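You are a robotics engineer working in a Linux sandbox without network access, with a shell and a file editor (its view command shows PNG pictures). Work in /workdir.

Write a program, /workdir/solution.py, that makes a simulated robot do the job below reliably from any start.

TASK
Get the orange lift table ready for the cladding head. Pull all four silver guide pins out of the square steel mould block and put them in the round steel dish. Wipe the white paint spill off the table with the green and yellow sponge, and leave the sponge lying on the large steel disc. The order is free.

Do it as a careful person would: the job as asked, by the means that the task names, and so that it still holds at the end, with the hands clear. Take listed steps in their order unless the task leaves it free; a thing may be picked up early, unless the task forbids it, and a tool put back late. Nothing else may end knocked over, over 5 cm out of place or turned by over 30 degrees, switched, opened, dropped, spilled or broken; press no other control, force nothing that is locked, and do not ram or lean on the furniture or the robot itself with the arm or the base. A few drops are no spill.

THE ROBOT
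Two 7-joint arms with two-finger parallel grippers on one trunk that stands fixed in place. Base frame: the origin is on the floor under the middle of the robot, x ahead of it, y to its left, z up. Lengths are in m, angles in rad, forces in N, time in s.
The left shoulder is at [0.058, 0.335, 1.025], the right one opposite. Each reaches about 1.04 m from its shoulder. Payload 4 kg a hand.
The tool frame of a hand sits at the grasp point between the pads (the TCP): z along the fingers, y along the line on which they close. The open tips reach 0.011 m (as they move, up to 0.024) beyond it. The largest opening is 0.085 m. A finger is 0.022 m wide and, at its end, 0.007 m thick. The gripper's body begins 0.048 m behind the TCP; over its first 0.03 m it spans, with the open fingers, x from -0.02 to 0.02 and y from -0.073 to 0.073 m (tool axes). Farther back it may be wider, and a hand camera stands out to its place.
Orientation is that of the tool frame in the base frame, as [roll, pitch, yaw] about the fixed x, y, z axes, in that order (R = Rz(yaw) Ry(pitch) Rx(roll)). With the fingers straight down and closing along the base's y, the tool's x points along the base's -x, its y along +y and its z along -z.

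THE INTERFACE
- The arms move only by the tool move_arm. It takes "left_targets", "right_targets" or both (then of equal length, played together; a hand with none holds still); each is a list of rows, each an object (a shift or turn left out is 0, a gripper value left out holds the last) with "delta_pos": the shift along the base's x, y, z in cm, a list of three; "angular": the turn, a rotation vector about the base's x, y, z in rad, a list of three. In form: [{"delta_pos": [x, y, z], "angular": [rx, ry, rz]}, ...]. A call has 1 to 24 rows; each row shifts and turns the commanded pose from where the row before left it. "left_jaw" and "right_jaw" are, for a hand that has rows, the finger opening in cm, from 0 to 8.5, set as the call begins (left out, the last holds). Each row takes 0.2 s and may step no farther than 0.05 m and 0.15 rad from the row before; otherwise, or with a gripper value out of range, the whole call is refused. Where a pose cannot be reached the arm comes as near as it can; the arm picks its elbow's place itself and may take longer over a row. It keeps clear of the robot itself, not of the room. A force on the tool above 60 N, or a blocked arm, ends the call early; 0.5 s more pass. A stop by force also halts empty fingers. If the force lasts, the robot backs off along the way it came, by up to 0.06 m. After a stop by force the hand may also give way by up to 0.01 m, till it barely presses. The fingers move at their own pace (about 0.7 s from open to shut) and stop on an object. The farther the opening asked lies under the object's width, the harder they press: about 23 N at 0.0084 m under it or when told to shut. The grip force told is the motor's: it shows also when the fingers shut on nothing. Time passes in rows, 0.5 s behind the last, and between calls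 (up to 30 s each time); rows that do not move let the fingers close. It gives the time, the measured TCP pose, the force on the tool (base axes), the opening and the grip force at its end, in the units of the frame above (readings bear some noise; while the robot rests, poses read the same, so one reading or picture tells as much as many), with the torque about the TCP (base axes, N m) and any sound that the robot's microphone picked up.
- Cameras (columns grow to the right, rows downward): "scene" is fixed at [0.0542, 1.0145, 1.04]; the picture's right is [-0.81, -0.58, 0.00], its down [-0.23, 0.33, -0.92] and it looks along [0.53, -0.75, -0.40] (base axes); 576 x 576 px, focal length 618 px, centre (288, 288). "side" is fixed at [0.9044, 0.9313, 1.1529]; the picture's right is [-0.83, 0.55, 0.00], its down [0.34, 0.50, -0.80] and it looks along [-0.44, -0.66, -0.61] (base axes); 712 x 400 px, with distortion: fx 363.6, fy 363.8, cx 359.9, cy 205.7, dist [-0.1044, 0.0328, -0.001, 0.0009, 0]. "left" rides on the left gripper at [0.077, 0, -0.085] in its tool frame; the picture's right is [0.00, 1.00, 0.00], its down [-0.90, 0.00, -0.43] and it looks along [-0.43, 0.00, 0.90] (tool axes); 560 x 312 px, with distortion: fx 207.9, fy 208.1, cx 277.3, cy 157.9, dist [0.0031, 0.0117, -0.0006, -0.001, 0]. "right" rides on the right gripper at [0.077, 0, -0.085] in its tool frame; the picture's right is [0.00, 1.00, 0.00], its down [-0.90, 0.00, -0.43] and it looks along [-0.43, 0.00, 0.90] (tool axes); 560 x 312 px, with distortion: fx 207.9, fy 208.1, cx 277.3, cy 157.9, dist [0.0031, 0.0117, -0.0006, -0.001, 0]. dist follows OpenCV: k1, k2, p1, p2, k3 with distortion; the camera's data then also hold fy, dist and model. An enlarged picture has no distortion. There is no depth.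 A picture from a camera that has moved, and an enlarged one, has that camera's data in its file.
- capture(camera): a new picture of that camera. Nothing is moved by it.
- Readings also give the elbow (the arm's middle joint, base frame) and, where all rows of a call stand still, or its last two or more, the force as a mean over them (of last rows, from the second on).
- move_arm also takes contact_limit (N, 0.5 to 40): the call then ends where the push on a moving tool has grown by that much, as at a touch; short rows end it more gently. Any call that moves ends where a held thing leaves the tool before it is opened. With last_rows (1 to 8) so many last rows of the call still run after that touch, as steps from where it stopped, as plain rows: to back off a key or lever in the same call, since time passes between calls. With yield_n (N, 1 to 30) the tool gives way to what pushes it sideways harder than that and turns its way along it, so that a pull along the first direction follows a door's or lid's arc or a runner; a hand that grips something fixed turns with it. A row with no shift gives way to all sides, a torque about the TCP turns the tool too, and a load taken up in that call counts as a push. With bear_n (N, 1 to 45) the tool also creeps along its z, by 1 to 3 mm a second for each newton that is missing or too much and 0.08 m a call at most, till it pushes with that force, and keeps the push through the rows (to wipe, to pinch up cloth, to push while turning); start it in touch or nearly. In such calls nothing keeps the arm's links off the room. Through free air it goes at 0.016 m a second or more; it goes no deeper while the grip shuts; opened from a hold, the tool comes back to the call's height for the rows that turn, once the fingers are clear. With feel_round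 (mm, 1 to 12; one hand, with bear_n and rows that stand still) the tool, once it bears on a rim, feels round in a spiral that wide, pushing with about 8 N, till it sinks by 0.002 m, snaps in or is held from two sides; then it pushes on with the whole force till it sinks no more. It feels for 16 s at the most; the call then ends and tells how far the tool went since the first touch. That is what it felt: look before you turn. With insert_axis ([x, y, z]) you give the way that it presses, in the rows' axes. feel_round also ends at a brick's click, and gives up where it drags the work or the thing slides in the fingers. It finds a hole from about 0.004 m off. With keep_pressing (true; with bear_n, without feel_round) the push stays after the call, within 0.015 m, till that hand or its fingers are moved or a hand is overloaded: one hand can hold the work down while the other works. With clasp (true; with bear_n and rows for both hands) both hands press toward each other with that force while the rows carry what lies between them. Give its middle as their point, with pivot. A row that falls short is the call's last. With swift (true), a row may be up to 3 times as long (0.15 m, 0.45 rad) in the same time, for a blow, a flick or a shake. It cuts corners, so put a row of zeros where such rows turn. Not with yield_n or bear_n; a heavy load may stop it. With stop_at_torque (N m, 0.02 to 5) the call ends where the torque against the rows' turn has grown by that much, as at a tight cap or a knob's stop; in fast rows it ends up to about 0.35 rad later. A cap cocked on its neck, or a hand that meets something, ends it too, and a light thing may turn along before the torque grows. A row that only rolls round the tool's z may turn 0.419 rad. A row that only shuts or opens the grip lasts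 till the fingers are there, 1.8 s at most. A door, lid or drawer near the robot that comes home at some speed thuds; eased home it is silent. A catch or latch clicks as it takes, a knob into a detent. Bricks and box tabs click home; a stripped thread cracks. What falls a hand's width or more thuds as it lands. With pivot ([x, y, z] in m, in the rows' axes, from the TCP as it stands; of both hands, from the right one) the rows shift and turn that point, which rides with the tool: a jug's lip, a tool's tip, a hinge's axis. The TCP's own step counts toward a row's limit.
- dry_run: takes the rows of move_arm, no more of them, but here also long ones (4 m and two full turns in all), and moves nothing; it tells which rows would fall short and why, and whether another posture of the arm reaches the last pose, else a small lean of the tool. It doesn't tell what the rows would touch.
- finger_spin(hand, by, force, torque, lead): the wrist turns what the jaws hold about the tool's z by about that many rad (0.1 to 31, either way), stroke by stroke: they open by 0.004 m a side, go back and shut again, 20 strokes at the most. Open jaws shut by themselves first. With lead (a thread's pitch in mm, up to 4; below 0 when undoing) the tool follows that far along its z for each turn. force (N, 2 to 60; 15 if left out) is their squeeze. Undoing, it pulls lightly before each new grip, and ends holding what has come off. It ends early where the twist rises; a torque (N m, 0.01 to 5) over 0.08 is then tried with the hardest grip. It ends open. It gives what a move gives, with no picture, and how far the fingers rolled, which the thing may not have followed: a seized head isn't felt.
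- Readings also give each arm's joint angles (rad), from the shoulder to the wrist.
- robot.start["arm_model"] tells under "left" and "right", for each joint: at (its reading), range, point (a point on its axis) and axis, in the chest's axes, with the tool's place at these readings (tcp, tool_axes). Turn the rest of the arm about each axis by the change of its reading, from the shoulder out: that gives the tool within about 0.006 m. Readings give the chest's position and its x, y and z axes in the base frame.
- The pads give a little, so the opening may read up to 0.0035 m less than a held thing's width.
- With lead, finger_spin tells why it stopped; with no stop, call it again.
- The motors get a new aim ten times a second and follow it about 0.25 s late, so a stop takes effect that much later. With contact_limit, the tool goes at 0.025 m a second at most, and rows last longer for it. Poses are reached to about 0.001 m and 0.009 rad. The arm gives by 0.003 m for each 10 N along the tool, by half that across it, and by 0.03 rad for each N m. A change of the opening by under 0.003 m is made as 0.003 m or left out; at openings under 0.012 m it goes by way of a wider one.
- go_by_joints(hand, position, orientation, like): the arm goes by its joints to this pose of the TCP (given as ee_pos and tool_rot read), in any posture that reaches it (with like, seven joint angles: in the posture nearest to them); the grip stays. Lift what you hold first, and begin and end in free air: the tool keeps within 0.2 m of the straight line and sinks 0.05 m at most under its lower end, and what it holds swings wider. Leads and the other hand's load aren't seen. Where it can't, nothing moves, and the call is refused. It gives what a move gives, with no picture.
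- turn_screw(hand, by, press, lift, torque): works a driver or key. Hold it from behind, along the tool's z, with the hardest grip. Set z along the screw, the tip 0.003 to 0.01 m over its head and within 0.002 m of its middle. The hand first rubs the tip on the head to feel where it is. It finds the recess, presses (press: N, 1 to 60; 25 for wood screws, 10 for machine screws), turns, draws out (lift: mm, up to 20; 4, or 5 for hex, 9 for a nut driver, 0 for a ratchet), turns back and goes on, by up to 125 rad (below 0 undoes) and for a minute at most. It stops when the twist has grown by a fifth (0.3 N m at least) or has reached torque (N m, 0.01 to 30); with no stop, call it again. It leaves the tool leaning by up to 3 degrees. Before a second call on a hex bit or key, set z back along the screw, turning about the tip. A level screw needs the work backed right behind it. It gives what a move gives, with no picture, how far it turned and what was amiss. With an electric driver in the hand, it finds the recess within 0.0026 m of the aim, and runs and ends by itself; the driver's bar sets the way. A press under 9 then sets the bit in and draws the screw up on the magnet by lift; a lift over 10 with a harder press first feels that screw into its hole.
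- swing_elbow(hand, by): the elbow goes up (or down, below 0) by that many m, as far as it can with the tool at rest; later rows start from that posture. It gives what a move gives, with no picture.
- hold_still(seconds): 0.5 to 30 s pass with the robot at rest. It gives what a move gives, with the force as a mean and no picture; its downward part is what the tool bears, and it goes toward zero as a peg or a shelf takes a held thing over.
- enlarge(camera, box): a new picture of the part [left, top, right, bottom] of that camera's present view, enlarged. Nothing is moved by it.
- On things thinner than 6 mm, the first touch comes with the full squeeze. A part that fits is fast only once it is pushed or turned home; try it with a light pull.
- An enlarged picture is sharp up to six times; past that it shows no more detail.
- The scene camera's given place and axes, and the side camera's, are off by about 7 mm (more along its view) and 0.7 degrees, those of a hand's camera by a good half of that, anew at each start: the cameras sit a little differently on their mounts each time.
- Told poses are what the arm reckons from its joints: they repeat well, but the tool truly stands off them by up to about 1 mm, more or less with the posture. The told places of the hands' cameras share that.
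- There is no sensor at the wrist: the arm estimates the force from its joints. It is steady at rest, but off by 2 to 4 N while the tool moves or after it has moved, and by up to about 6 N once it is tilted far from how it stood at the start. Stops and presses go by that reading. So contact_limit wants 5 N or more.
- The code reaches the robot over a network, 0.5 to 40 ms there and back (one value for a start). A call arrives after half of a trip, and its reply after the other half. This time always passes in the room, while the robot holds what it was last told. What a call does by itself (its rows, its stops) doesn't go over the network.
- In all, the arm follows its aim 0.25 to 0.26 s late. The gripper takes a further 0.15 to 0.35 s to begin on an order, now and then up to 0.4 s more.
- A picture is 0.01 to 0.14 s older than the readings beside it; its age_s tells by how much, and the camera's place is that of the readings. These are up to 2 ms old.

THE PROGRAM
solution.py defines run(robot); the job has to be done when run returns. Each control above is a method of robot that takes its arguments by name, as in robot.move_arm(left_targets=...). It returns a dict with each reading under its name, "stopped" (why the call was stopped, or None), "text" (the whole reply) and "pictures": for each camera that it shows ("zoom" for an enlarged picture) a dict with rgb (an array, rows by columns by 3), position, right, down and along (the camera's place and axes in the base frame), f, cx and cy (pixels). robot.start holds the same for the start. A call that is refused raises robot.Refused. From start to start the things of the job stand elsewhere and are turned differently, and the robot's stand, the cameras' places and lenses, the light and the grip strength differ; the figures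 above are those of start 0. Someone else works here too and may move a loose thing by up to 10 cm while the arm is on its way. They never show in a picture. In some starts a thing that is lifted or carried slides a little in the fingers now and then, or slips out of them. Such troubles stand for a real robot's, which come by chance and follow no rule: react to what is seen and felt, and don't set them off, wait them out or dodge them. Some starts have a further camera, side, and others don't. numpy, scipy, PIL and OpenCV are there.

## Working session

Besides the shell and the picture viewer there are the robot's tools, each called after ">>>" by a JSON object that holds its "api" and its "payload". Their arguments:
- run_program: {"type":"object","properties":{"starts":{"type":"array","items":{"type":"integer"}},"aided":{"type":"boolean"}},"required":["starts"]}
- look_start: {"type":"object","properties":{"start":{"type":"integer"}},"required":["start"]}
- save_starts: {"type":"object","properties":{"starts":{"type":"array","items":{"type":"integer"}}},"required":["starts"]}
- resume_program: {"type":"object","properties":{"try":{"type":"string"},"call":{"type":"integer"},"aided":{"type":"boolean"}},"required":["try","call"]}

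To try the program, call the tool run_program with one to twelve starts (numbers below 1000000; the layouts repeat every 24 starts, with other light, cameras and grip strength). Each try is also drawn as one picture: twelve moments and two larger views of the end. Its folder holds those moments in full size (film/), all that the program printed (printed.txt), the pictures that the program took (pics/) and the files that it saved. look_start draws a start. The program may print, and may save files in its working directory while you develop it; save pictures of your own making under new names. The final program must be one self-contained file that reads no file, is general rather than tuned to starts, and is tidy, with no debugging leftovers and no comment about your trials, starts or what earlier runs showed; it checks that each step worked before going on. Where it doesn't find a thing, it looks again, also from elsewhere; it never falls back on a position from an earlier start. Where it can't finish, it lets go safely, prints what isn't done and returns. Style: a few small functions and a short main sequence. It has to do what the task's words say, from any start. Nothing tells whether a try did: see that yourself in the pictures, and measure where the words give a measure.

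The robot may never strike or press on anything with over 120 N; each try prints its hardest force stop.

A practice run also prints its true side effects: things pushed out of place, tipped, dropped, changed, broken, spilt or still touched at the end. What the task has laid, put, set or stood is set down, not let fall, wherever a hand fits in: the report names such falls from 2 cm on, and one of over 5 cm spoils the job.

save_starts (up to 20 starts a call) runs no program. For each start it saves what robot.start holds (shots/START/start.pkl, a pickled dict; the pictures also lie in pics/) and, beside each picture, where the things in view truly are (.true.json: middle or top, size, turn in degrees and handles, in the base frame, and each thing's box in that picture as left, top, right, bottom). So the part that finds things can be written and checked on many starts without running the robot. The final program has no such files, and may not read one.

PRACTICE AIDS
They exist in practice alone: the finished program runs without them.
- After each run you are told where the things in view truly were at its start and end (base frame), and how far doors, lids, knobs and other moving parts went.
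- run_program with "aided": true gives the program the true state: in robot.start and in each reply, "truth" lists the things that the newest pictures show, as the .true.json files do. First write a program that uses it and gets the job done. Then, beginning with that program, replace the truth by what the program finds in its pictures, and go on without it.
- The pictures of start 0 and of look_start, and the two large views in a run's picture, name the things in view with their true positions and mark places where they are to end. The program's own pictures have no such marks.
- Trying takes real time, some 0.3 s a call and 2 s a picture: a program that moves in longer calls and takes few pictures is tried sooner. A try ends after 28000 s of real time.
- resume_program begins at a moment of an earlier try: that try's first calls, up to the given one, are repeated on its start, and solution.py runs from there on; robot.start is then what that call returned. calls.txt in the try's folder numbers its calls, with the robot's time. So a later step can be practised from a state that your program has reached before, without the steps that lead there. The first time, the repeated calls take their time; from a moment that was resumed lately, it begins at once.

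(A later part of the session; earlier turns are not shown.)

```bash
cd /workdir && sed -n 1,430p solution.py
```

```text
"""Gets the lift table ready: guide pins into the dish, spill wiped, sponge on the disc.

The left arm does the work and finds everything with its own camera. An attitude of the
hand is (yaw, tilt, roll): yaw is the heading of its camera side, and tilt swings the
fingers from straight down toward that heading. Lengths are in m, angles in rad.
"""
from dataclasses import dataclass, replace
from itertools import product
from typing import Callable

import cv2
import numpy as np
from scipy.ndimage import map_coordinates
from scipy.optimize import minimize
from scipy.spatial import cKDTree
from scipy.spatial.transform import Rotation

UP = np.array([0.0, 0.0, 1.0])
SHOULDER = np.array([0.058, 0.335, 1.025])
WRIST_TO_TCP = 0.31
FINGERTIPS = np.array([0.0, 0.0, 0.023])        # in the tool frame, nearly shut
CAMERA_PLACE = np.array([0.077, 0.0, -0.085])   # in the tool frame
CAMERA_PITCH = 0.445                            # between its axis and the tool's z
FINGER_LINE = 0.06                              # the fingers show from this far under its axis on
RIGHT_HAND_REST = np.array([0.33, -0.30, 0.92])
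TRAVEL_HEIGHT = 0.145                           # of the TCP over the table
TRIES = 6

PIN_INSET, PIN_TOP, PIN_TILT = 0.022, 0.078, 0.52
HEAD_IN_HAND = np.array([0.002, 0.0, 0.013])    # the middle of a held pin's head, in the tool frame
HEAD_WHEN_LAID = np.array([0.012, 0.0, 0.034])  # from the middle of its lane, as its other end touches
LANES = 0.031, -0.031, 0.011, -0.011            # side by side in the dish
DISH_FLOOR = 0.014                              # over the table
DISH_PLAY = 0.04                                # how far it may be moved
DISH_GRAIN = 0.0005
SPONGE_OPENING, SPONGE_JAW, WIPE_FORCE = 0.075, 0.04, 8
PAINT_GRAIN, SPECK = 0.0015, 6e-5                # a speck (m2) is a drop or a scratch, no spill


class Trouble(Exception):
    """A step did not work."""


# ---------------------------------------------------------------- the things and their looks

def redness(rgb):
    return (rgb[..., 0] - rgb[..., 1]) / (rgb[..., 0] + 5)


def steel(rgb):
    return np.clip((0.48 - redness(rgb)) / 0.16, 0, 1)


def orange(rgb):
    return 1 - steel(rgb)


def green(rgb):
    r, g, b = np.moveaxis(rgb, -1, 0)
    return np.clip(((g - r) / (g + 5) - 0.1) / 0.15, 0, 1) * np.clip((b / (g + 5) - 0.2) / 0.1, 0, 1)


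def yellow(rgb):
    return steel(rgb) * np.clip((0.74 - rgb[..., 2] / (rgb[..., 1] + 5)) / 0.1, 0, 1)


def grey(rgb):
    """Steel as against the table, the sponge and the paint."""
    dull = np.clip((1 - rgb[..., 0] / np.percentile(rgb[..., 0], 70)) / 0.1, 0, 1)
    return steel(rgb) * (1 - green(rgb)) * dull


def sharpness(rgb):
    slope = np.linalg.norm(np.gradient(cv2.GaussianBlur(np.log(rgb + 15), (0, 0), 1), axis=(0, 1)), axis=(0, 3))
    return slope / (slope + 0.06)


def brightness(rgb):
    return np.log(rgb[..., 1] + 15)


def edge(d):
    return -d * np.exp(-d * d)


def dark_line(d):
    return (2 * d * d - 1) * np.exp(-d * d)


def blank_within(d):
    return np.exp(-d * d) - 0.3 * (d < -1.6)


@dataclass(eq=False)
class Thing:
    """A prism whose top is a rounded rectangle; `pos` is the middle of that top."""
    name: str
    half: tuple
    corner: float
    height: float
    colour: Callable = steel
    profile: Callable = edge      # how the colour runs across the outline
    grain: float = 0.003          # the detail at which the outline is sought
    least: float = 0.55           # the contrast at which it counts as seen
    taper: float = 0.0            # by how much the wall draws in at the foot
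    pos: np.ndarray = None
    yaw: float = 0.0

    @property
    def is_round(self):
        return self.corner == self.half[0]

    def distance(self, xy):
        """Signed distance of points from the outline, seen from above."""
        q = np.abs(turned(xy - self.pos[:2], -self.yaw)) - self.half + self.corner
        return np.linalg.norm(np.maximum(q, 0), axis=-1) + np.minimum(q.max(-1), 0) - self.corner

    def gap(self, points):
        return np.maximum(self.distance(points[..., :2]), points[..., 2] - self.pos[2])


TABLE = Thing("table", (0.348, 0.241), 0.005, 0.0, orange, grain=0.008, least=0.35)
BLOCK = Thing("mould block", (0.1, 0.09), 0.002, 0.05)
DISH = Thing("dish", (0.075, 0.075), 0.075, 0.042, taper=0.014)
DISC = Thing("disc", (0.066, 0.066), 0.066, 0.022)
SPONGE = Thing("sponge", (0.045, 0.03), 0.008, 0.032, green, least=0.5)
PIN_HEAD = Thing("pin", (0.0102, 0.0102), 0.0102, 0.058, sharpness, blank_within, 0.0005, 0.35)
LYING_PIN = Thing("pin", (0.029, 0.0085), 0.002, 0.009, grey, grain=0.002, least=0.4)
PIN_ON_BLOCK = Thing("pin", (0.028, 0.0075), 0.002, 0.009, brightness, dark_line, 0.0015, 0.2)


def turned(xy, yaw):
    c, s = np.cos(yaw), np.sin(yaw)
    return np.asarray(xy) @ np.array([[c, s], [-s, c]])


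def at_height(xy, z):
    return np.concatenate([xy, np.full(np.shape(xy)[:-1] + (1,), z)], axis=-1)


def heading(offset):
    return np.arctan2(offset[..., 1], offset[..., 0])


def grid(radius, step):
    line = np.arange(-int(radius / step), int(radius / step) + 1) * step
    return np.stack(np.meshgrid(line, line), -1)


def ground(picture, z):
    """The place at this height that each pixel shows."""
    v, u = np.indices(picture["rgb"].shape[:2])[..., None] + 0.5
    rays = (picture["f"] * picture["along"] + (u - picture["cx"]) * picture["right"]
            + (v - picture["cy"]) * picture["down"])
    return picture["position"][:2] + rays[..., :2] * (z - picture["position"][2]) / np.minimum(rays[..., 2:], -1e-3)


def masked(picture, surface, covers=(), margin=0.006):
    """The picture, marked to count only on that surface where neither the covers nor the fingers hide it."""
    mask = surface.distance(ground(picture, surface.pos[2])) < -margin
    mask[max(int(picture["cy"] + FINGER_LINE * picture["f"]), 0):] = False
    for thing, part in product(covers, (0, 0.5, 1)):
        mask &= thing.distance(ground(picture, thing.pos[2] - part * thing.height)) > 0.005 - part * thing.taper
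    return {**picture, "mask": mask}


def sample(picture, layer, points):
    """A layer of the picture where these points show; NaN outside the picture and its mask."""
    ray = points - picture["position"]
    scale = picture["f"] / np.maximum(ray @ picture["along"], 1e-3)
    pixel = [picture["cy"] + scale * (ray @ picture["down"]) - 0.5,
             picture["cx"] + scale * (ray @ picture["right"]) - 0.5]
    return map_coordinates(np.where(picture.get("mask", True), layer, np.nan), pixel, order=1, cval=np.nan)


def outline_kernel(thing, yaw):
    """Places round a thing's middle, with weights for the two sides of its outline."""
    xy = grid(np.hypot(*thing.half) + 4 * thing.grain, thing.grain)
    weight = thing.profile(replace(thing, pos=np.zeros(3), yaw=yaw).distance(xy) / (1.7 * thing.grain))
    sides = [np.where(side > 0.02, side, 0).astype("f4") for side in (weight, -weight)]
    return xy, [side / side.sum() for side in sides]


def contrast(view, sides, weigh):
    """The contrast across the part of an outline that shows. It fades where that part is small."""
    shown = [weigh(np.isfinite(view).astype("f4"), side) + 1e-3 for side in sides]
    inner, outer = [weigh(np.nan_to_num(view), side) / part for side, part in zip(sides, shown)]
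    return (inner - outer) * np.minimum(np.minimum(*shown) / 0.45, 1)


def match(picture, thing, centre, radius, heights):
    """The thing where its outline fits the picture best, or None if it fits nowhere.

    Given several heights, it also tells the height from the size that the thing shows."""
    blur = 0.5 * thing.grain * picture["f"] / np.linalg.norm(picture["position"] - [*centre[:2], heights[0]])
    layer = cv2.GaussianBlur(thing.colour(picture["rgb"].astype("f4")), (0, 0), blur)
    xy = centre[:2] + grid(radius + np.hypot(*thing.half), thing.grain)
    near = np.linalg.norm(xy - centre[:2], axis=-1) < radius
    yaws = [0.0] if thing.is_round else np.arange(0, np.pi, 0.07)
    kernels = [outline_kernel(thing, yaw)[1] for yaw in yaws]
    best, guess = -np.inf, None
    for z in heights:
        view = sample(picture, layer, at_height(xy, z))
        for yaw, sides in zip(yaws, kernels):
            score = contrast(view, sides, lambda a, b: cv2.filter2D(a, -1, b, borderType=cv2.BORDER_CONSTANT))[near]
            if score.max() > best:
                best, guess = score.max(), np.array([*xy[near][score.argmax()], z, yaw])

    offsets, sides = outline_kernel(thing, 0.0)
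    steps = thing.grain * np.array([1, 1, 3 * (len(heights) > 1), (len(yaws) > 1) / thing.half[0]])

    def misfit(change):
        x, y, z, yaw = guess + steps * change
        return -contrast(sample(picture, layer, at_height(turned(offsets, yaw) + [x, y], z)), sides, np.vdot)

    fit = minimize(misfit, np.zeros(4), method="Nelder-Mead",
                   options=dict(initial_simplex=np.eye(5, 4), xatol=0.02, fatol=1e-4))
    pose = guess + steps * fit.x
    return replace(thing, pos=pose[:3], yaw=pose[3]) if min(best + 0.1, -fit.fun) > thing.least else None


# ---------------------------------------------------------------- the hand

def rotation(att):
    yaw, tilt, roll = np.moveaxis(np.asarray(att, float), -1, 0)
    return Rotation.from_euler("xyz", np.stack([np.pi + roll, -tilt, yaw], -1))


def in_reach(pos, att):
    wrist = pos - WRIST_TO_TCP * rotation(att).apply(UP) - SHOULDER
    return ((np.linalg.norm(wrist, axis=-1) < 0.722) & (np.linalg.norm(wrist[..., :2], axis=-1) > 0.27)
            & (np.abs(att[0] - heading(wrist)) < 2.1))


def hand_points(opening):
    """Points all over the fingers, knuckles, body and camera, in the tool frame."""
    y = opening / 2
    boxes = [(-0.011, 0.011, y, y + 0.007, 0.0, 0.023), (-0.011, 0.011, y, y + 0.013, -0.012, 0.012),
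             (-0.02, 0.02, y, y + 0.032, -0.04, -0.016), (-0.02, 0.02, 0.0, 0.073, -0.08, -0.048),
             (-0.055, -0.033, 0.0, 0.016, -0.124, -0.083), (0.065, 0.095, 0.0, 0.014, -0.115, -0.082),
             (-0.036, 0.08, 0.0, 0.04, -0.16, -0.125)]
    side = np.array([p for b in boxes for p in product(np.linspace(*b[:2], 3), np.linspace(*b[2:4], 3), b[4:])])
    return np.vstack([side, side * [1, -1, 1]])


class Hand:
    """The left hand and its camera."""

    def __init__(self, robot):
        self.robot, self.reading = robot, robot.start
        self.lens = robot.start["pictures"]["left"]
        self.mount_error = np.zeros(3)

    @property
    def pos(self):
        return np.array(self.reading["left_ee_pos"])

    @property
    def att(self):
        """The yaw is counted on as the wrist is wound, so that no turn runs into its stop."""
        roll, pitch, yaw = self.reading["left_tool_rot"]
        joints = self.reading["left_joint angles"]
        wound = -joints[0] - joints[4] - joints[6]
        return np.array([wound + (yaw - wound + np.pi) % (2 * np.pi) - np.pi, -pitch, roll % (2 * np.pi) - np.pi])

    @property
    def holding(self):
        return self.reading["left_gripper_force"] > 2 and self.reading["left_width"] > 0.008

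    def follow(self, points, att=None, **options):
        """Goes through the points, one a row. Returns why it was stopped, or None."""
        shifts = np.diff([self.pos, *points], axis=0) * 100
        turns = rotation(np.linspace(self.att, self.att if att is None else att, len(points) + 1))
        turns = (turns[1:] * turns[:-1].inv()).as_rotvec()
        rows = [dict(delta_pos=s.tolist(), angular=t.tolist()) for s, t in zip(shifts, turns)]
        for first in range(0, len(rows), 24):
            self.reading = self.robot.move_arm(left_targets=rows[first:first + 24], **options)
            if self.reading["stopped"]:
                break
        return self.reading["stopped"]

    def go(self, pos, att=None, pace=0.035, **options):
        """A straight move. Returns why it was stopped, or None."""
        turn = 0 if att is None else np.abs(att - self.att).sum()
        rows = int(max(np.linalg.norm(pos - self.pos) / pace, turn / 0.13)) + 1
        return self.follow(np.linspace(self.pos, pos, rows + 1)[1:], att, **options)

    def reach(self, pos, att=None, **options):
        """A straight move that has to arrive."""
        stopped = self.go(pos, att, **options)
        if stopped or np.linalg.norm(self.pos - pos) > 0.01:
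            raise Trouble(stopped or "the hand did not arrive")

    def jaw(self, opening):
        self.reading = self.robot.move_arm(left_targets=[{}, {}], left_jaw=opening * 100)

    def unwind(self):
        """Brings the arm back to the place and the posture in which it began."""
        first = self.robot.start
        self.go(np.array(first["left_ee_pos"]))
        self.reading = self.robot.go_by_joints(hand="left", position=first["left_ee_pos"],
                                               orientation=first["left_tool_rot"], like=first["left_joint angles"])

    def picture(self, sight, spread):
        """An enlarged picture round the line `sight` rad above the camera's axis."""
        rows, columns = self.lens["rgb"].shape[:2]
        f, cx, cy = self.lens["f"], self.lens["cx"], self.lens["cy"]
        wide = f * np.tan(spread) / np.cos(sight)
        box = [cx - wide, cy - f * np.tan(sight + spread), cx + wide, cy - f * np.tan(sight - spread)]
        box = np.clip(box, 0, [columns, rows, columns, rows]).astype(int).tolist()
        picture = dict(self.robot.enlarge(camera="left", box=box)["pictures"]["zoom"])
        picture["position"] = picture["position"] + rotation(self.att).apply(self.mount_error)
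        return picture


# ---------------------------------------------------------------- the work place

@dataclass
class Load:
    """How the hand has to stand to set down what it holds."""
    tilt: float
    offset: np.ndarray    # of the TCP from the middle of the load's foot, at yaw 0
    opening: float        # that frees it
    leeway: float = 0.022  # by how much it may touch early


class Cell:
    """The table and what stands on it, as last seen, and the hand's ways about it."""

    def __init__(self, robot):
        self.hand = Hand(robot)
        self.table = self.load = self.spill = self.dish_view = None
        self.seen = {}       # the things, by name
        self.pins = []       # as they stand in the block
        self.dish_shift = np.zeros(2)

    @property
    def level(self):
        return self.table.pos[2]

    def things(self, but=None):
        return [thing for thing in self.seen.values() if thing.name != but]

    def clearance(self, pos, att, points, but=None):
        """How far these points of the tool frame would be from the nearest thing."""
        points = np.asarray(pos)[..., None, :] + rotation(att).apply(points)
        return np.min([thing.gap(points).min(-1) for thing in self.things(but)], axis=0)

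    def choose(self, grips, but=None):
        """The first (place, attitude, opening) that is in reach and leaves the hand room, else the roomiest."""
        grips = [grip for grip in grips if in_reach(*grip[:2])]
        room = [min(self.clearance(pos, att, hand_points(opening), but), 0.0035) for pos, att, opening in grips]
        if not grips or max(room) < -0.002:
            raise Trouble("there is no way to get the hand there")
        return grips[int(np.argmax(room))]

    def rise(self):
        if self.table and self.hand.pos[2] < self.level + TRAVEL_HEIGHT - 0.01:
            self.hand.reach(at_height(self.hand.pos[:2], self.level + TRAVEL_HEIGHT), pace=0.02)

    def travel(self, pos, att):
        """Goes to the pose, or to travel height over it, passing above all things."""
        self.rise()
        safe = self.level + TRAVEL_HEIGHT if self.table else self.hand.pos[2]
        self.hand.reach(at_height(pos[:2], max(pos[2], safe)), np.asarray(att, float))

    def look(self, target, radius, distance=0.33, sight=0.23, turn=0.0, slant=0.0):
        """A picture of a place, from as nearly above it (or that slant) as the arm reaches."""
        lean = CAMERA_PITCH - sight
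        line = CAMERA_PLACE + distance * np.array([-np.sin(lean), 0, np.cos(lean)])
        for more in sorted(np.arange(-0.7, 0.71, 0.05), key=abs):
            att = np.array([heading(target - SHOULDER) + turn, lean + slant + more, 0])
            pos = target - rotation(att).apply(line)
            if in_reach(pos, att):
                self.travel(pos, att)
                return self.hand.picture(sight, np.arctan(radius / distance))
        raise Trouble("the camera cannot be brought there")

    def overviews(self):
        """A picture of the whole table, then closer ones of its quarters."""
        for part in (0, 0), *product((0.5, -0.5), repeat=2):
            place = self.table.pos + at_height(turned(np.multiply(part, self.table.half), self.table.yaw), 0)
            across = (self.table.yaw - heading(place - SHOULDER)) % np.pi - np.pi / 2
            yield self.look(place, *((0.18, 0.48, 0.29) if any(part) else (0.45, 0.65, 0.29)), turn=across)

    def spot_sponge(self, picture, centre, radius):
        """The sponge may lie on another thing, and with either side up."""
        for colour in green, yellow:
            rough = match(picture, replace(SPONGE, colour=colour), centre, radius,
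                          self.level + SPONGE.height + np.array([0, 0.02, 0.045]))
            if rough:
                under = [thing.pos[2] for thing in self.things() if thing.distance(rough.pos[:2]) < 0]
                return match(picture, rough, rough.pos, 0.03, [max([self.level, *under]) + SPONGE.height]) or rough
        return None

    def spot(self, thing, picture, centre, radius):
        """Seeks a loose thing in a picture and notes where it is."""
        self.seen.pop(thing.name, None)
        if thing is SPONGE:
            found = self.spot_sponge(masked(picture, self.table), centre, radius)
        else:
            picture = masked(picture, self.table, self.things())
            found = match(picture, thing, centre, radius, [self.level + thing.height])
        if found:
            self.seen[thing.name] = found
        return found

    def survey(self, *wanted):
        for picture in self.overviews():
            wanted = [thing for thing in wanted if not self.spot(thing, picture, self.table.pos, 0.42)]
            if not wanted:
                break

    def find(self, thing, **view):
        """Looks closely at a loose thing, and follows it up if it has been moved."""
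        for _ in range(4):
            if thing.name not in self.seen:
                self.survey(thing)
            known = self.seen.get(thing.name)
            if not known:
                break
            found = self.spot(thing, self.look(known.pos, 0.15, **view), known.pos, 0.13)
            if found and np.linalg.norm(found.pos - known.pos) < 0.03:
                return found
            if not found:
                self.spot(thing, self.look(known.pos, 0.22, 0.45, 0.38), known.pos, 0.2)
        raise Trouble(f"the {thing.name} was not found")

    def come_round(self, pos, att, opening):
        """Comes down gently, so that the open fingers stand on either side of a thing."""
```

```bash
cd /workdir && sed -n 431,860p solution.py
```

```text
        self.hand.jaw(opening)
        self.travel(pos, att)
        self.hand.reach(pos, att, pace=0.005, contact_limit=12)

    def take(self, thing, load, squeeze=0.0):
        """Shuts the fingers on the thing and lifts it a little."""
        self.load = load
        self.hand.jaw(squeeze)
        stopped = self.hand.holding and self.hand.go(self.hand.pos + 0.04 * UP, pace=0.005, contact_limit=30)
        if stopped or not self.hand.holding:
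            self.hand.jaw(load.opening)
            raise Trouble(f"the {thing.name} did not come along")
        self.seen.pop(thing.name, None)

    def lower(self, pos, att):
        """Brings the load down to where it should touch, or to a touch that a second try confirms."""
        self.travel(pos, att)
        self.hand.go(pos + 0.03 * UP, att, pace=0.005, contact_limit=12)
        for _ in range(4):
            before = self.hand.pos[2]
            stopped = self.hand.holding and self.hand.go(pos - 0.005 * UP, att, pace=0.004, contact_limit=6)
            if not stopped or before - self.hand.pos[2] < 0.002 or self.hand.pos[2] < pos[2] + 0.003:
                break
        if not self.hand.holding:
            raise Trouble("the thing slipped out of the fingers")
        if self.hand.pos[2] > pos[2] + self.load.leeway:
            self.load.leeway = 0.045      # the same touch after a new look means that the load hangs low
            raise Trouble("something is in the way")

    def set_down(self, place, lane=0.0, into=None):
        """Sets the load down with its foot on that place, or by `lane` to the side of it."""
        load = self.load
        yaws = heading(place - SHOULDER) + np.array(sorted(np.arange(-1.5, 1.51, 0.3), key=abs))
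        grips = [(place + at_height(turned(load.offset[:2] + [0, lane], yaw), load.offset[2]),
                  np.array([yaw, load.tilt + more, 0]), load.opening) for more in (0, 0.1, 0.2, 0.3) for yaw in yaws]
        self.lower(*self.choose(grips, but=into)[:2])
        self.hand.jaw(load.opening)
        self.rise()

    def free_hand(self):
        """Sets what the hand holds down on a roomy part of the table near the robot."""
        if self.hand.holding:
            xy = self.table.pos[:2] + grid(0.4, 0.02).reshape(-1, 2)
            room = [-self.table.distance(xy)] + [thing.distance(xy) for thing in self.things()]
            if self.spill is not None:
                room.append(np.linalg.norm(xy - self.spill[:2], axis=1) - 0.05)
            best = np.argmax(np.minimum(np.min(room, axis=0), 0.08) - 0.05 * np.linalg.norm(xy - SHOULDER[:2], axis=1))
            self.set_down(at_height(xy[best], self.level))
        self.rise()


# ---------------------------------------------------------------- getting the bearings

def park_right_hand(hand):
    shift = (RIGHT_HAND_REST - hand.reading["right_ee_pos"]) * 100
    hand.reading = hand.robot.move_arm(right_targets=[dict(delta_pos=(shift / 16).tolist())] * 16)


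def find_table(cell):
    """Looks down in front of the shoulder, and from there to either side. Returns the block."""
    for side in 0.0, -0.25, 0.25:
        place = SHOULDER + [0.5, side, -0.5]
        picture = cell.look(place, 0.6, 0.6)
        table = match(picture, TABLE, place, 0.35, place[2] + np.arange(-0.2, 0.21, 0.025))
        block = table and match(masked(picture, table), BLOCK, table.pos, 0.35,
                                table.pos[2] + BLOCK.height + np.arange(-0.04, 0.041, 0.02))
        if block:
            cell.table = table
            return block
    raise Trouble("the table with the mould block was not found")


def calibrate(cell, block):
    """Views of the block from several sides give its true place, the table's height and the camera's offset."""
    terms, places = [], []
    for turn, slant in (0, 0), (1.5, -0.35), (0, 0.4), (-1.5, -0.35), (0, -0.35):
        picture = cell.look(block.pos, 0.16, turn=turn, slant=slant)
        seen = match(picture, BLOCK, block.pos, 0.05, block.pos[2] + np.arange(-0.02, 0.021, 0.01))
        if seen:
            block = seen
            terms.append(np.hstack([np.eye(3), -rotation(cell.hand.att).as_matrix()]))
            places.append(seen.pos)
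    if len(places) < 4:
        raise Trouble("the mould block could not be measured")
    solution = np.linalg.lstsq(np.vstack(terms), np.hstack(places), rcond=None)[0]
    cell.hand.mount_error += solution[3:]
    cell.seen[BLOCK.name] = replace(block, pos=solution[:3])
    cell.table.pos[2] = solution[2] - BLOCK.height
    cell.table = match(next(cell.overviews()), TABLE, cell.table.pos, 0.04, [cell.level]) or cell.table


def note_pins(cell):
    """The pins stand in the block's corners. The one nearest to the dish comes first."""
    block = cell.seen[BLOCK.name]
    corners = block.pos[:2] + turned(np.subtract(BLOCK.half, PIN_INSET) * list(product((1, -1), repeat=2)), block.yaw)
    corners = sorted(corners, key=lambda xy: np.linalg.norm(xy - cell.seen.get(DISH.name, block).pos[:2]))
    cell.pins = [replace(PIN_HEAD, name=f"pin {k + 1}", pos=at_height(xy, cell.level + PIN_TOP))
                 for k, xy in enumerate(corners)]
    cell.seen.update({pin.name: pin for pin in cell.pins})


def get_bearings(cell):
    park_right_hand(cell.hand)
    calibrate(cell, find_table(cell))
    cell.survey(DISH, DISC, SPONGE)
    note_pins(cell)


# ---------------------------------------------------------------- the pins

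def see_head(cell, pin, radius, raised=0.0, turn=0.0):
    return match(cell.look(pin.pos, 0.05, turn=turn), pin, pin.pos, radius, [pin.pos[2] + raised])


def pull_pin(cell, head):
    """Takes an upright pin with the hand tilted, so that it can be laid down by tilting back."""
    yaws = heading(head.pos - SHOULDER) + np.array([0, 0.4, -0.4, 0.8, -0.8, 1.2, -1.2])
    atts = [np.array([yaw, PIN_TILT, 0]) for yaw in yaws]
    grips = [(head.pos - 0.005 * UP - rotation(att).apply(HEAD_IN_HAND), att, opening)
             for opening in (0.05, 0.034) for att in atts]
    cell.come_round(*cell.choose(grips, but=head.name))
    cell.take(head, Load(-PIN_TILT, HEAD_WHEN_LAID - rotation([0, -PIN_TILT, 0]).apply(HEAD_IN_HAND), 0.03))


def pin_grips(pin):
    """The ways to take a lying pin, the plainest first: across its shaft, else by its ends."""
    tilts = sorted(0.15 * np.arange(-4, 5), key=abs)
    for opening, turn, play in (0.045, 0, 0.012), (0.028, 0, 0.018), (0.072, np.pi / 2, 0.006):
        for skew, tilt, shift, half in product((0, 0.2, -0.2), tilts, (0, play, -play), range(-2, 2)):
            att = np.array([pin.yaw + turn + skew + half * np.pi, tilt, 0])
            tips = pin.pos + at_height(turned([shift, 0], att[0] - skew), 0.011 * abs(np.sin(tilt)) - 0.005)
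            yield tips - rotation(att).apply(FINGERTIPS), att, opening


def pick_up_pin(cell, pin):
    """A pin that can only be taken by its ends is first moved into the open."""
    pos, att, opening = cell.choose(pin_grips(pin), but=pin.name)
    cell.come_round(pos, att, opening)
    by_ends = opening > 2 * pin.half[0]
    offset = at_height(turned((pos - pin.pos)[:2], -att[0]), pos[2] - pin.pos[2] + pin.height)
    cell.take(pin, Load(att[1], offset, opening if by_ends else 0.03))
    if by_ends:
        cell.free_hand()
        raise Trouble("the pin had to be moved into the open first")


def dish_room(cell, pin):
    """The shift of the dish that best clears a pin lying close to it, or None. All shifts add up to 4 cm at most."""
    dish = cell.seen[DISH.name]
    shifts = grid(DISH_PLAY, 0.005).reshape(-1, 2)
    goals = dish.pos[:2] + shifts[np.linalg.norm(shifts, axis=1) <= DISH_PLAY] - cell.dish_shift
    for thing in cell.things(but=DISH.name):
        goals = goals[thing.distance(goals) >= min(thing.distance(dish.pos[:2]), dish.half[0] + 0.005)]
    goals = np.vstack([dish.pos[:2], goals[cell.table.distance(goals) < -0.045]])
    room = pin.distance(goals) - dish.half[0]
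    return goals[room.argmax()] - dish.pos[:2] if room[0] < min(0.02, room.max() - 0.01) else None


def draw_dish(cell, shift):
    """Draws the dish along with the shut fingers, low against its wall so that it does not tip."""
    hand, dish = cell.hand, cell.seen[DISH.name]
    way = shift / np.linalg.norm(shift)
    cell.dish_view = None
    hand.jaw(0.0)
    for aside in 0, 0.8, -0.8:      # till the fingers do not come down on a pin
        tips = at_height(dish.pos[:2] + turned(0.045 * way, aside), cell.level + DISH_FLOOR + 0.005)
        atts = [np.array([heading(tips - SHOULDER) + turn, tilt, 0])
                for tilt, turn in product((0, -0.2, -0.4), (0, 0.7, -0.7))]
        pos, att, _ = cell.choose([(tips - rotation(att).apply(FINGERTIPS), att, 0.0) for att in atts], but=DISH.name)
        cell.travel(pos, att)
        if not hand.go(pos, att, pace=0.005, contact_limit=8):
            break
    hand.reach(hand.pos + at_height(shift + 0.009 * way, 0.002), pace=0.004, contact_limit=20)
    hand.reach(hand.pos - at_height(0.008 * way, 0))
    cell.dish_shift += cell.find(DISH).pos[:2] - dish.pos[:2]


def follow_block(cell):
    """Notes the new places if the block has been moved."""
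    block = cell.seen[BLOCK.name]
    now = match(cell.look(block.pos, 0.2, 0.4, 0.3), BLOCK, block.pos, 0.13, [block.pos[2]])
    if now and np.linalg.norm(now.pos - block.pos) > 0.008:
        turn = (now.yaw - block.yaw + np.pi / 4) % (np.pi / 2) - np.pi / 4
        for pin in cell.pins:
            pin.pos[:2] = now.pos[:2] + turned((pin.pos - block.pos)[:2], turn)
        cell.seen[BLOCK.name] = now
        raise Trouble("the mould block has been moved")


def seek_pin(cell, pictures, kind, surface, covers):
    """A pin that lies or stands on the surface, or None. A close look has to confirm it."""
    for picture in pictures:
        rough = match(masked(picture, surface, covers), replace(kind, least=0.8 * kind.least), surface.pos,
                      np.hypot(*surface.half), [surface.pos[2] + kind.height])
        if not rough:
            continue
        views = [(0, 0)]
        if surface is cell.table:       # a second view peers under the rim of the dish
            to_dish = heading(cell.seen[DISH.name].pos - rough.pos) - heading(rough.pos - SHOULDER)
            views.append(((to_dish + np.pi / 2) % np.pi - np.pi / 2, 0.35 * np.sign(np.cos(to_dish))))
        for turn, slant in views:
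            close = cell.look(rough.pos, 0.07, turn=turn, slant=slant)
            between_pins = masked(close, cell.table, [pin for pin in cell.pins if pin.name in cell.seen])
            found = (match(between_pins, PIN_HEAD, rough.pos, 0.04, [surface.pos[2] + PIN_HEAD.height])
                     or match(masked(close, surface, covers), kind, rough.pos, 0.04, [rough.pos[2]]))
            if found:
                return found
    return None


def find_fallen_pin(cell, pin):
    """Looks in the mouth of its hole, all over the block and all over the table."""
    follow_block(cell)
    cell.seen.pop(pin.name, None)
    block = cell.seen[BLOCK.name]
    views = (cell.look(block.pos, 0.17, 0.4, 0.3, slant=slant) for slant in (0, 0.3, -0.3))
    found = see_head(cell, pin, 0.04, raised=0.02) or seek_pin(cell, views, PIN_ON_BLOCK, block, cell.pins)
    if not found:
        for thing in DISC, SPONGE, DISH:
            cell.find(thing)
        found = seek_pin(cell, cell.overviews(), LYING_PIN, cell.table, cell.things())
        shift = dish_room(cell, found) if found and not found.is_round else None
        if shift is not None:
            draw_dish(cell, shift)
            raise Trouble("the dish had to be drawn away from the pin")
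    return found


def fetch_pin(cell, pin):
    """Takes the pin from its hole, or from where it has fallen outside the dish. Tells whether it was there."""
    cell.seen.pop(LYING_PIN.name, None)
    found = see_head(cell, pin, 0.01) or see_head(cell, pin, 0.01, turn=0.8) or find_fallen_pin(cell, pin)
    if found:
        cell.seen.setdefault(found.name, found)
        (pull_pin if found.is_round else pick_up_pin)(cell, found)
    return bool(found)


def see_into_dish(cell):
    """A map of the sharp dark lines in the dish. Pins draw such lines, reflections do not."""
    dish = cell.find(DISH)
    picture = cell.look(dish.pos, 0.08)
    xy = grid(0.065, DISH_GRAIN)
    places = at_height(dish.pos[:2] + xy, cell.level + DISH_FLOOR + LYING_PIN.height)
    light = np.nan_to_num(sample(picture, brightness(picture["rgb"].astype("f4")), places), nan=5)
    lines = cv2.GaussianBlur(light, (0, 0), 5) - cv2.GaussianBlur(light, (0, 0), 2)
    return lines * (np.linalg.norm(xy, axis=-1) < 0.058)


def move_pin(cell, pin, lane):
    """Lays one pin in the dish and sees that it is there."""
    if cell.dish_view is None:
        cell.dish_view = see_into_dish(cell)
    if cell.hand.holding or fetch_pin(cell, pin):
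        dish = cell.find(DISH, distance=0.2, slant=-0.73)
        cell.set_down(at_height(dish.pos[:2], cell.level + DISH_FLOOR), lane, into=DISH.name)
    view = see_into_dish(cell)
    new_lines = view - cv2.dilate(cell.dish_view, np.ones((7, 7))) > 0.06
    if new_lines.sum() * DISH_GRAIN ** 2 < 1e-4:
        raise Trouble("the pin is not to be seen in the dish")
    cell.dish_view = view


# ---------------------------------------------------------------- the spill and the sponge

def see_paint(cell, picture, centre, radius):
    """The places on the bare table that are whiter than the table, patch by patch."""
    picture = masked(picture, cell.table, cell.things(), 0.012)
    xy = centre[:2] + grid(radius, PAINT_GRAIN)
    r, g, b = [sample(picture, picture["rgb"][..., k].astype("f4"), at_height(xy, cell.level)) for k in range(3)]
    paint = r > 0.7 * np.nanmedian(r)
    for blue, least in (b / (r + 5), 0.15), (b / (g + 5), 0.08):
        paint &= blue > np.nanpercentile(blue, 30) + least
    count, labels = cv2.connectedComponents(cv2.morphologyEx(paint.astype("u1"), cv2.MORPH_OPEN, np.ones((3, 3))))
    return [xy[labels == k] for k in range(1, count) if np.sum(labels == k) * PAINT_GRAIN ** 2 > SPECK]


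def find_spill(cell):
    """The middle of the largest patch of paint on the table."""
    for picture in cell.overviews():
        patches = see_paint(cell, picture, cell.table.pos, 0.42)
        if patches and max(map(len, patches)) * PAINT_GRAIN ** 2 > 10 * SPECK:
            return at_height(max(patches, key=len).mean(0), cell.level)
    raise Trouble("no spill was found")


def paint_left(cell):
    """All the paint round the spill's place, seen over the front of what the hand may hold."""
    patches = see_paint(cell, cell.look(cell.spill, 0.12, 0.42, 0.38), cell.spill, 0.12)
    return np.vstack([np.empty((0, 2)), *patches])


def tilt_to_reach(place):
    for tilt in np.arange(0, 0.81, 0.1):
        if in_reach(place, [heading(place - SHOULDER), tilt, 0]):
            break
    return tilt


def still_there(sponge, picture):
    """Tells by the sponge's outline, or by its colours if it leans on something and shows none."""
    found = match(picture, sponge, sponge.pos, 0.03, [sponge.pos[2]])
    if found:
        return np.linalg.norm(found.pos - sponge.pos) < 0.01
    rgb = picture["rgb"].astype("f4")
    colours = sample(picture, np.maximum(green(rgb), yellow(rgb)), sponge.pos + at_height(grid(0.02, 0.005), 0))
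    return np.nan_to_num(colours).mean() > 0.8


def take_sponge(cell):
    """Takes the sponge across its width, with the hand tilted as far as it needs to reach the disc."""
    tilt = tilt_to_reach(cell.find(DISC).pos + 0.03 * UP)
    sponge = cell.find(SPONGE)
    atts = product(sponge.yaw + np.pi * np.arange(-2, 2), np.arange(-0.3, 0.81, 0.1), (0, 0.12, -0.12, 0.24, -0.24))
    atts = sorted(map(np.array, atts),
                  key=lambda a: abs(a[1] - tilt) + 3 * (a[1] < tilt - 0.05) + 20 * abs(a[2]) + 0.01 * abs(a[0]))
    pos, att, opening = cell.choose([(sponge.pos + 0.003 * UP, att, SPONGE_OPENING) for att in atts], but=SPONGE.name)
    cell.come_round(pos, att, opening)
    if not still_there(sponge, cell.hand.picture(0.0, 0.8)):
        raise Trouble("the sponge is not between the fingers")
    cell.take(sponge, Load(att[1], (SPONGE.height + 0.005) * UP, opening), SPONGE_JAW)


def plan_wipe(cell, paint):
    """An inward spiral over the paint that keeps the sponge and the hand off all things."""
    centre = (paint.min(0) + paint.max(0)) / 2
    angles = np.arange(0, 2 * np.pi, 0.2)
    ways = np.stack([np.cos(angles), np.sin(angles)], -1)
    rim = ways * np.maximum(((paint - centre) @ ways.T).max(0) - 0.008, 0.02)[:, None]
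    turns = int(np.linalg.norm(rim, axis=1).max() / 0.032) + 1
    shrink = np.clip(np.linspace(1 + 1 / turns, 0.2, (turns + 1) * len(rim)), 0, 1)
    spiral = centre + np.tile(rim, (turns + 1, 1)) * shrink[:, None]
    places = at_height(centre + grid(np.abs(rim).max() + 0.05, 0.005).reshape(-1, 2), cell.level + 0.028)
    sole = at_height(grid(0.045, 0.015)[1:-1].reshape(-1, 2), -0.025)
    sole = rotation([0, cell.load.tilt, 0]).inv().apply(sole)
    plans = []
    for yaw in heading(places[0] - SHOULDER) + np.arange(-1.5, 1.51, 0.25):
        att = np.array([yaw, cell.load.tilt, 0])
        free = places[(cell.clearance(places, att, hand_points(SPONGE_JAW)) > 0.006) & in_reach(places, att)
                      & (cell.clearance(places, att, sole) > 0.001) & (cell.table.distance(places[:, :2]) < -0.015)]
        if len(free):
            detour, nearest = cKDTree(free[:, :2]).query(spiral)
            plans.append((np.mean(detour ** 2), np.where(detour[:, None] < 0.004, spiral, free[nearest, :2]), att))
    if not plans:
        raise Trouble("there is no room to wipe")
    return min(plans, key=lambda plan: plan[0])[1:]


def spaced(path, step):
    run = np.concatenate([[0], np.cumsum(np.linalg.norm(np.diff(path, axis=0), axis=1))])
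    return np.stack([np.interp(np.arange(0, run[-1], step), run, path[:, k]) for k in (0, 1)], -1)


def wipe(cell, paint):
    """Goes over the paint slowly, so that it soaks in and is not pushed about, then twice more for the film."""
    spiral, att = plan_wipe(cell, paint)
    path = np.vstack([spaced(spiral, 0.004), spaced(spiral[::-1], 0.01), spaced(spiral, 0.01)])
    cell.lower(at_height(path[0], cell.level + cell.load.offset[2]), att)
    for first in range(0, len(path), 24):
        stopped = cell.hand.follow(at_height(path[first:first + 24], cell.hand.pos[2]), att,
                                   bear_n=WIPE_FORCE, insert_axis=[0, 0, -1])
        if stopped or not cell.hand.holding:
            raise Trouble(stopped or "the sponge slipped out of the fingers")


def clear_spill(cell):
    if cell.spill is None:
        cell.spill = find_spill(cell)
    paint = paint_left(cell)
    if len(paint):
        if not cell.hand.holding:
            take_sponge(cell)
        wipe(cell, paint)
        if len(paint_left(cell)):
            raise Trouble("some paint is left")


def sponge_on_disc(cell):
    sponge, disc = cell.find(SPONGE), cell.find(DISC)
    return np.linalg.norm(sponge.pos[:2] - disc.pos[:2]) < 0.02


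def leave_sponge(cell):
    if not cell.hand.holding:
        if sponge_on_disc(cell):
            return
        take_sponge(cell)
    disc = cell.find(DISC, distance=0.31, sight=0.39)
    cell.set_down(disc.pos)
    cell.seen[SPONGE.name] = replace(SPONGE, pos=disc.pos + SPONGE.height * UP)
    if not sponge_on_disc(cell):
        raise Trouble("the sponge does not lie in the middle of the disc")


# ---------------------------------------------------------------- the job

def attempt(cell, step, *details):
    """Tries a step until it works, each time from what is seen anew. Tells whether it did."""
    for tried in range(TRIES):
        try:
            if tried == 2:      # a fresh grip and posture may help
                cell.free_hand()
                cell.hand.unwind()
            step(cell, *details)
            return True
        except (Trouble, cell.hand.robot.Refused) as trouble:
            print(f"{step.__name__}: {trouble}")
    return False


def finish(cell, step, *details):
    """Like `attempt`, but a step that keeps failing ends with the hand empty and clear."""
    done = attempt(cell, step, *details)
    if not done:
        attempt(cell, Cell.free_hand)
    return done


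def run(robot):
    cell = Cell(robot)
    if not attempt(cell, get_bearings):
        print("Not done: all of the job, as the table could not be made out.")
        return
    left = list(zip(cell.pins, LANES))
    for _ in range(2):      # the second round makes up for what failed and looks the table over
        left = [(pin, lane) for pin, lane in left if not finish(cell, move_pin, pin, lane)]
        results = {"wiping up the spill": finish(cell, clear_spill),
                   "leaving the sponge on the disc": finish(cell, leave_sponge)}
    undone = [f"{pin.name} into the dish" for pin, _ in left] + [part for part, done in results.items() if not done]
    print("Not done: " + ", ".join(undone) if undone else "Done.")
```

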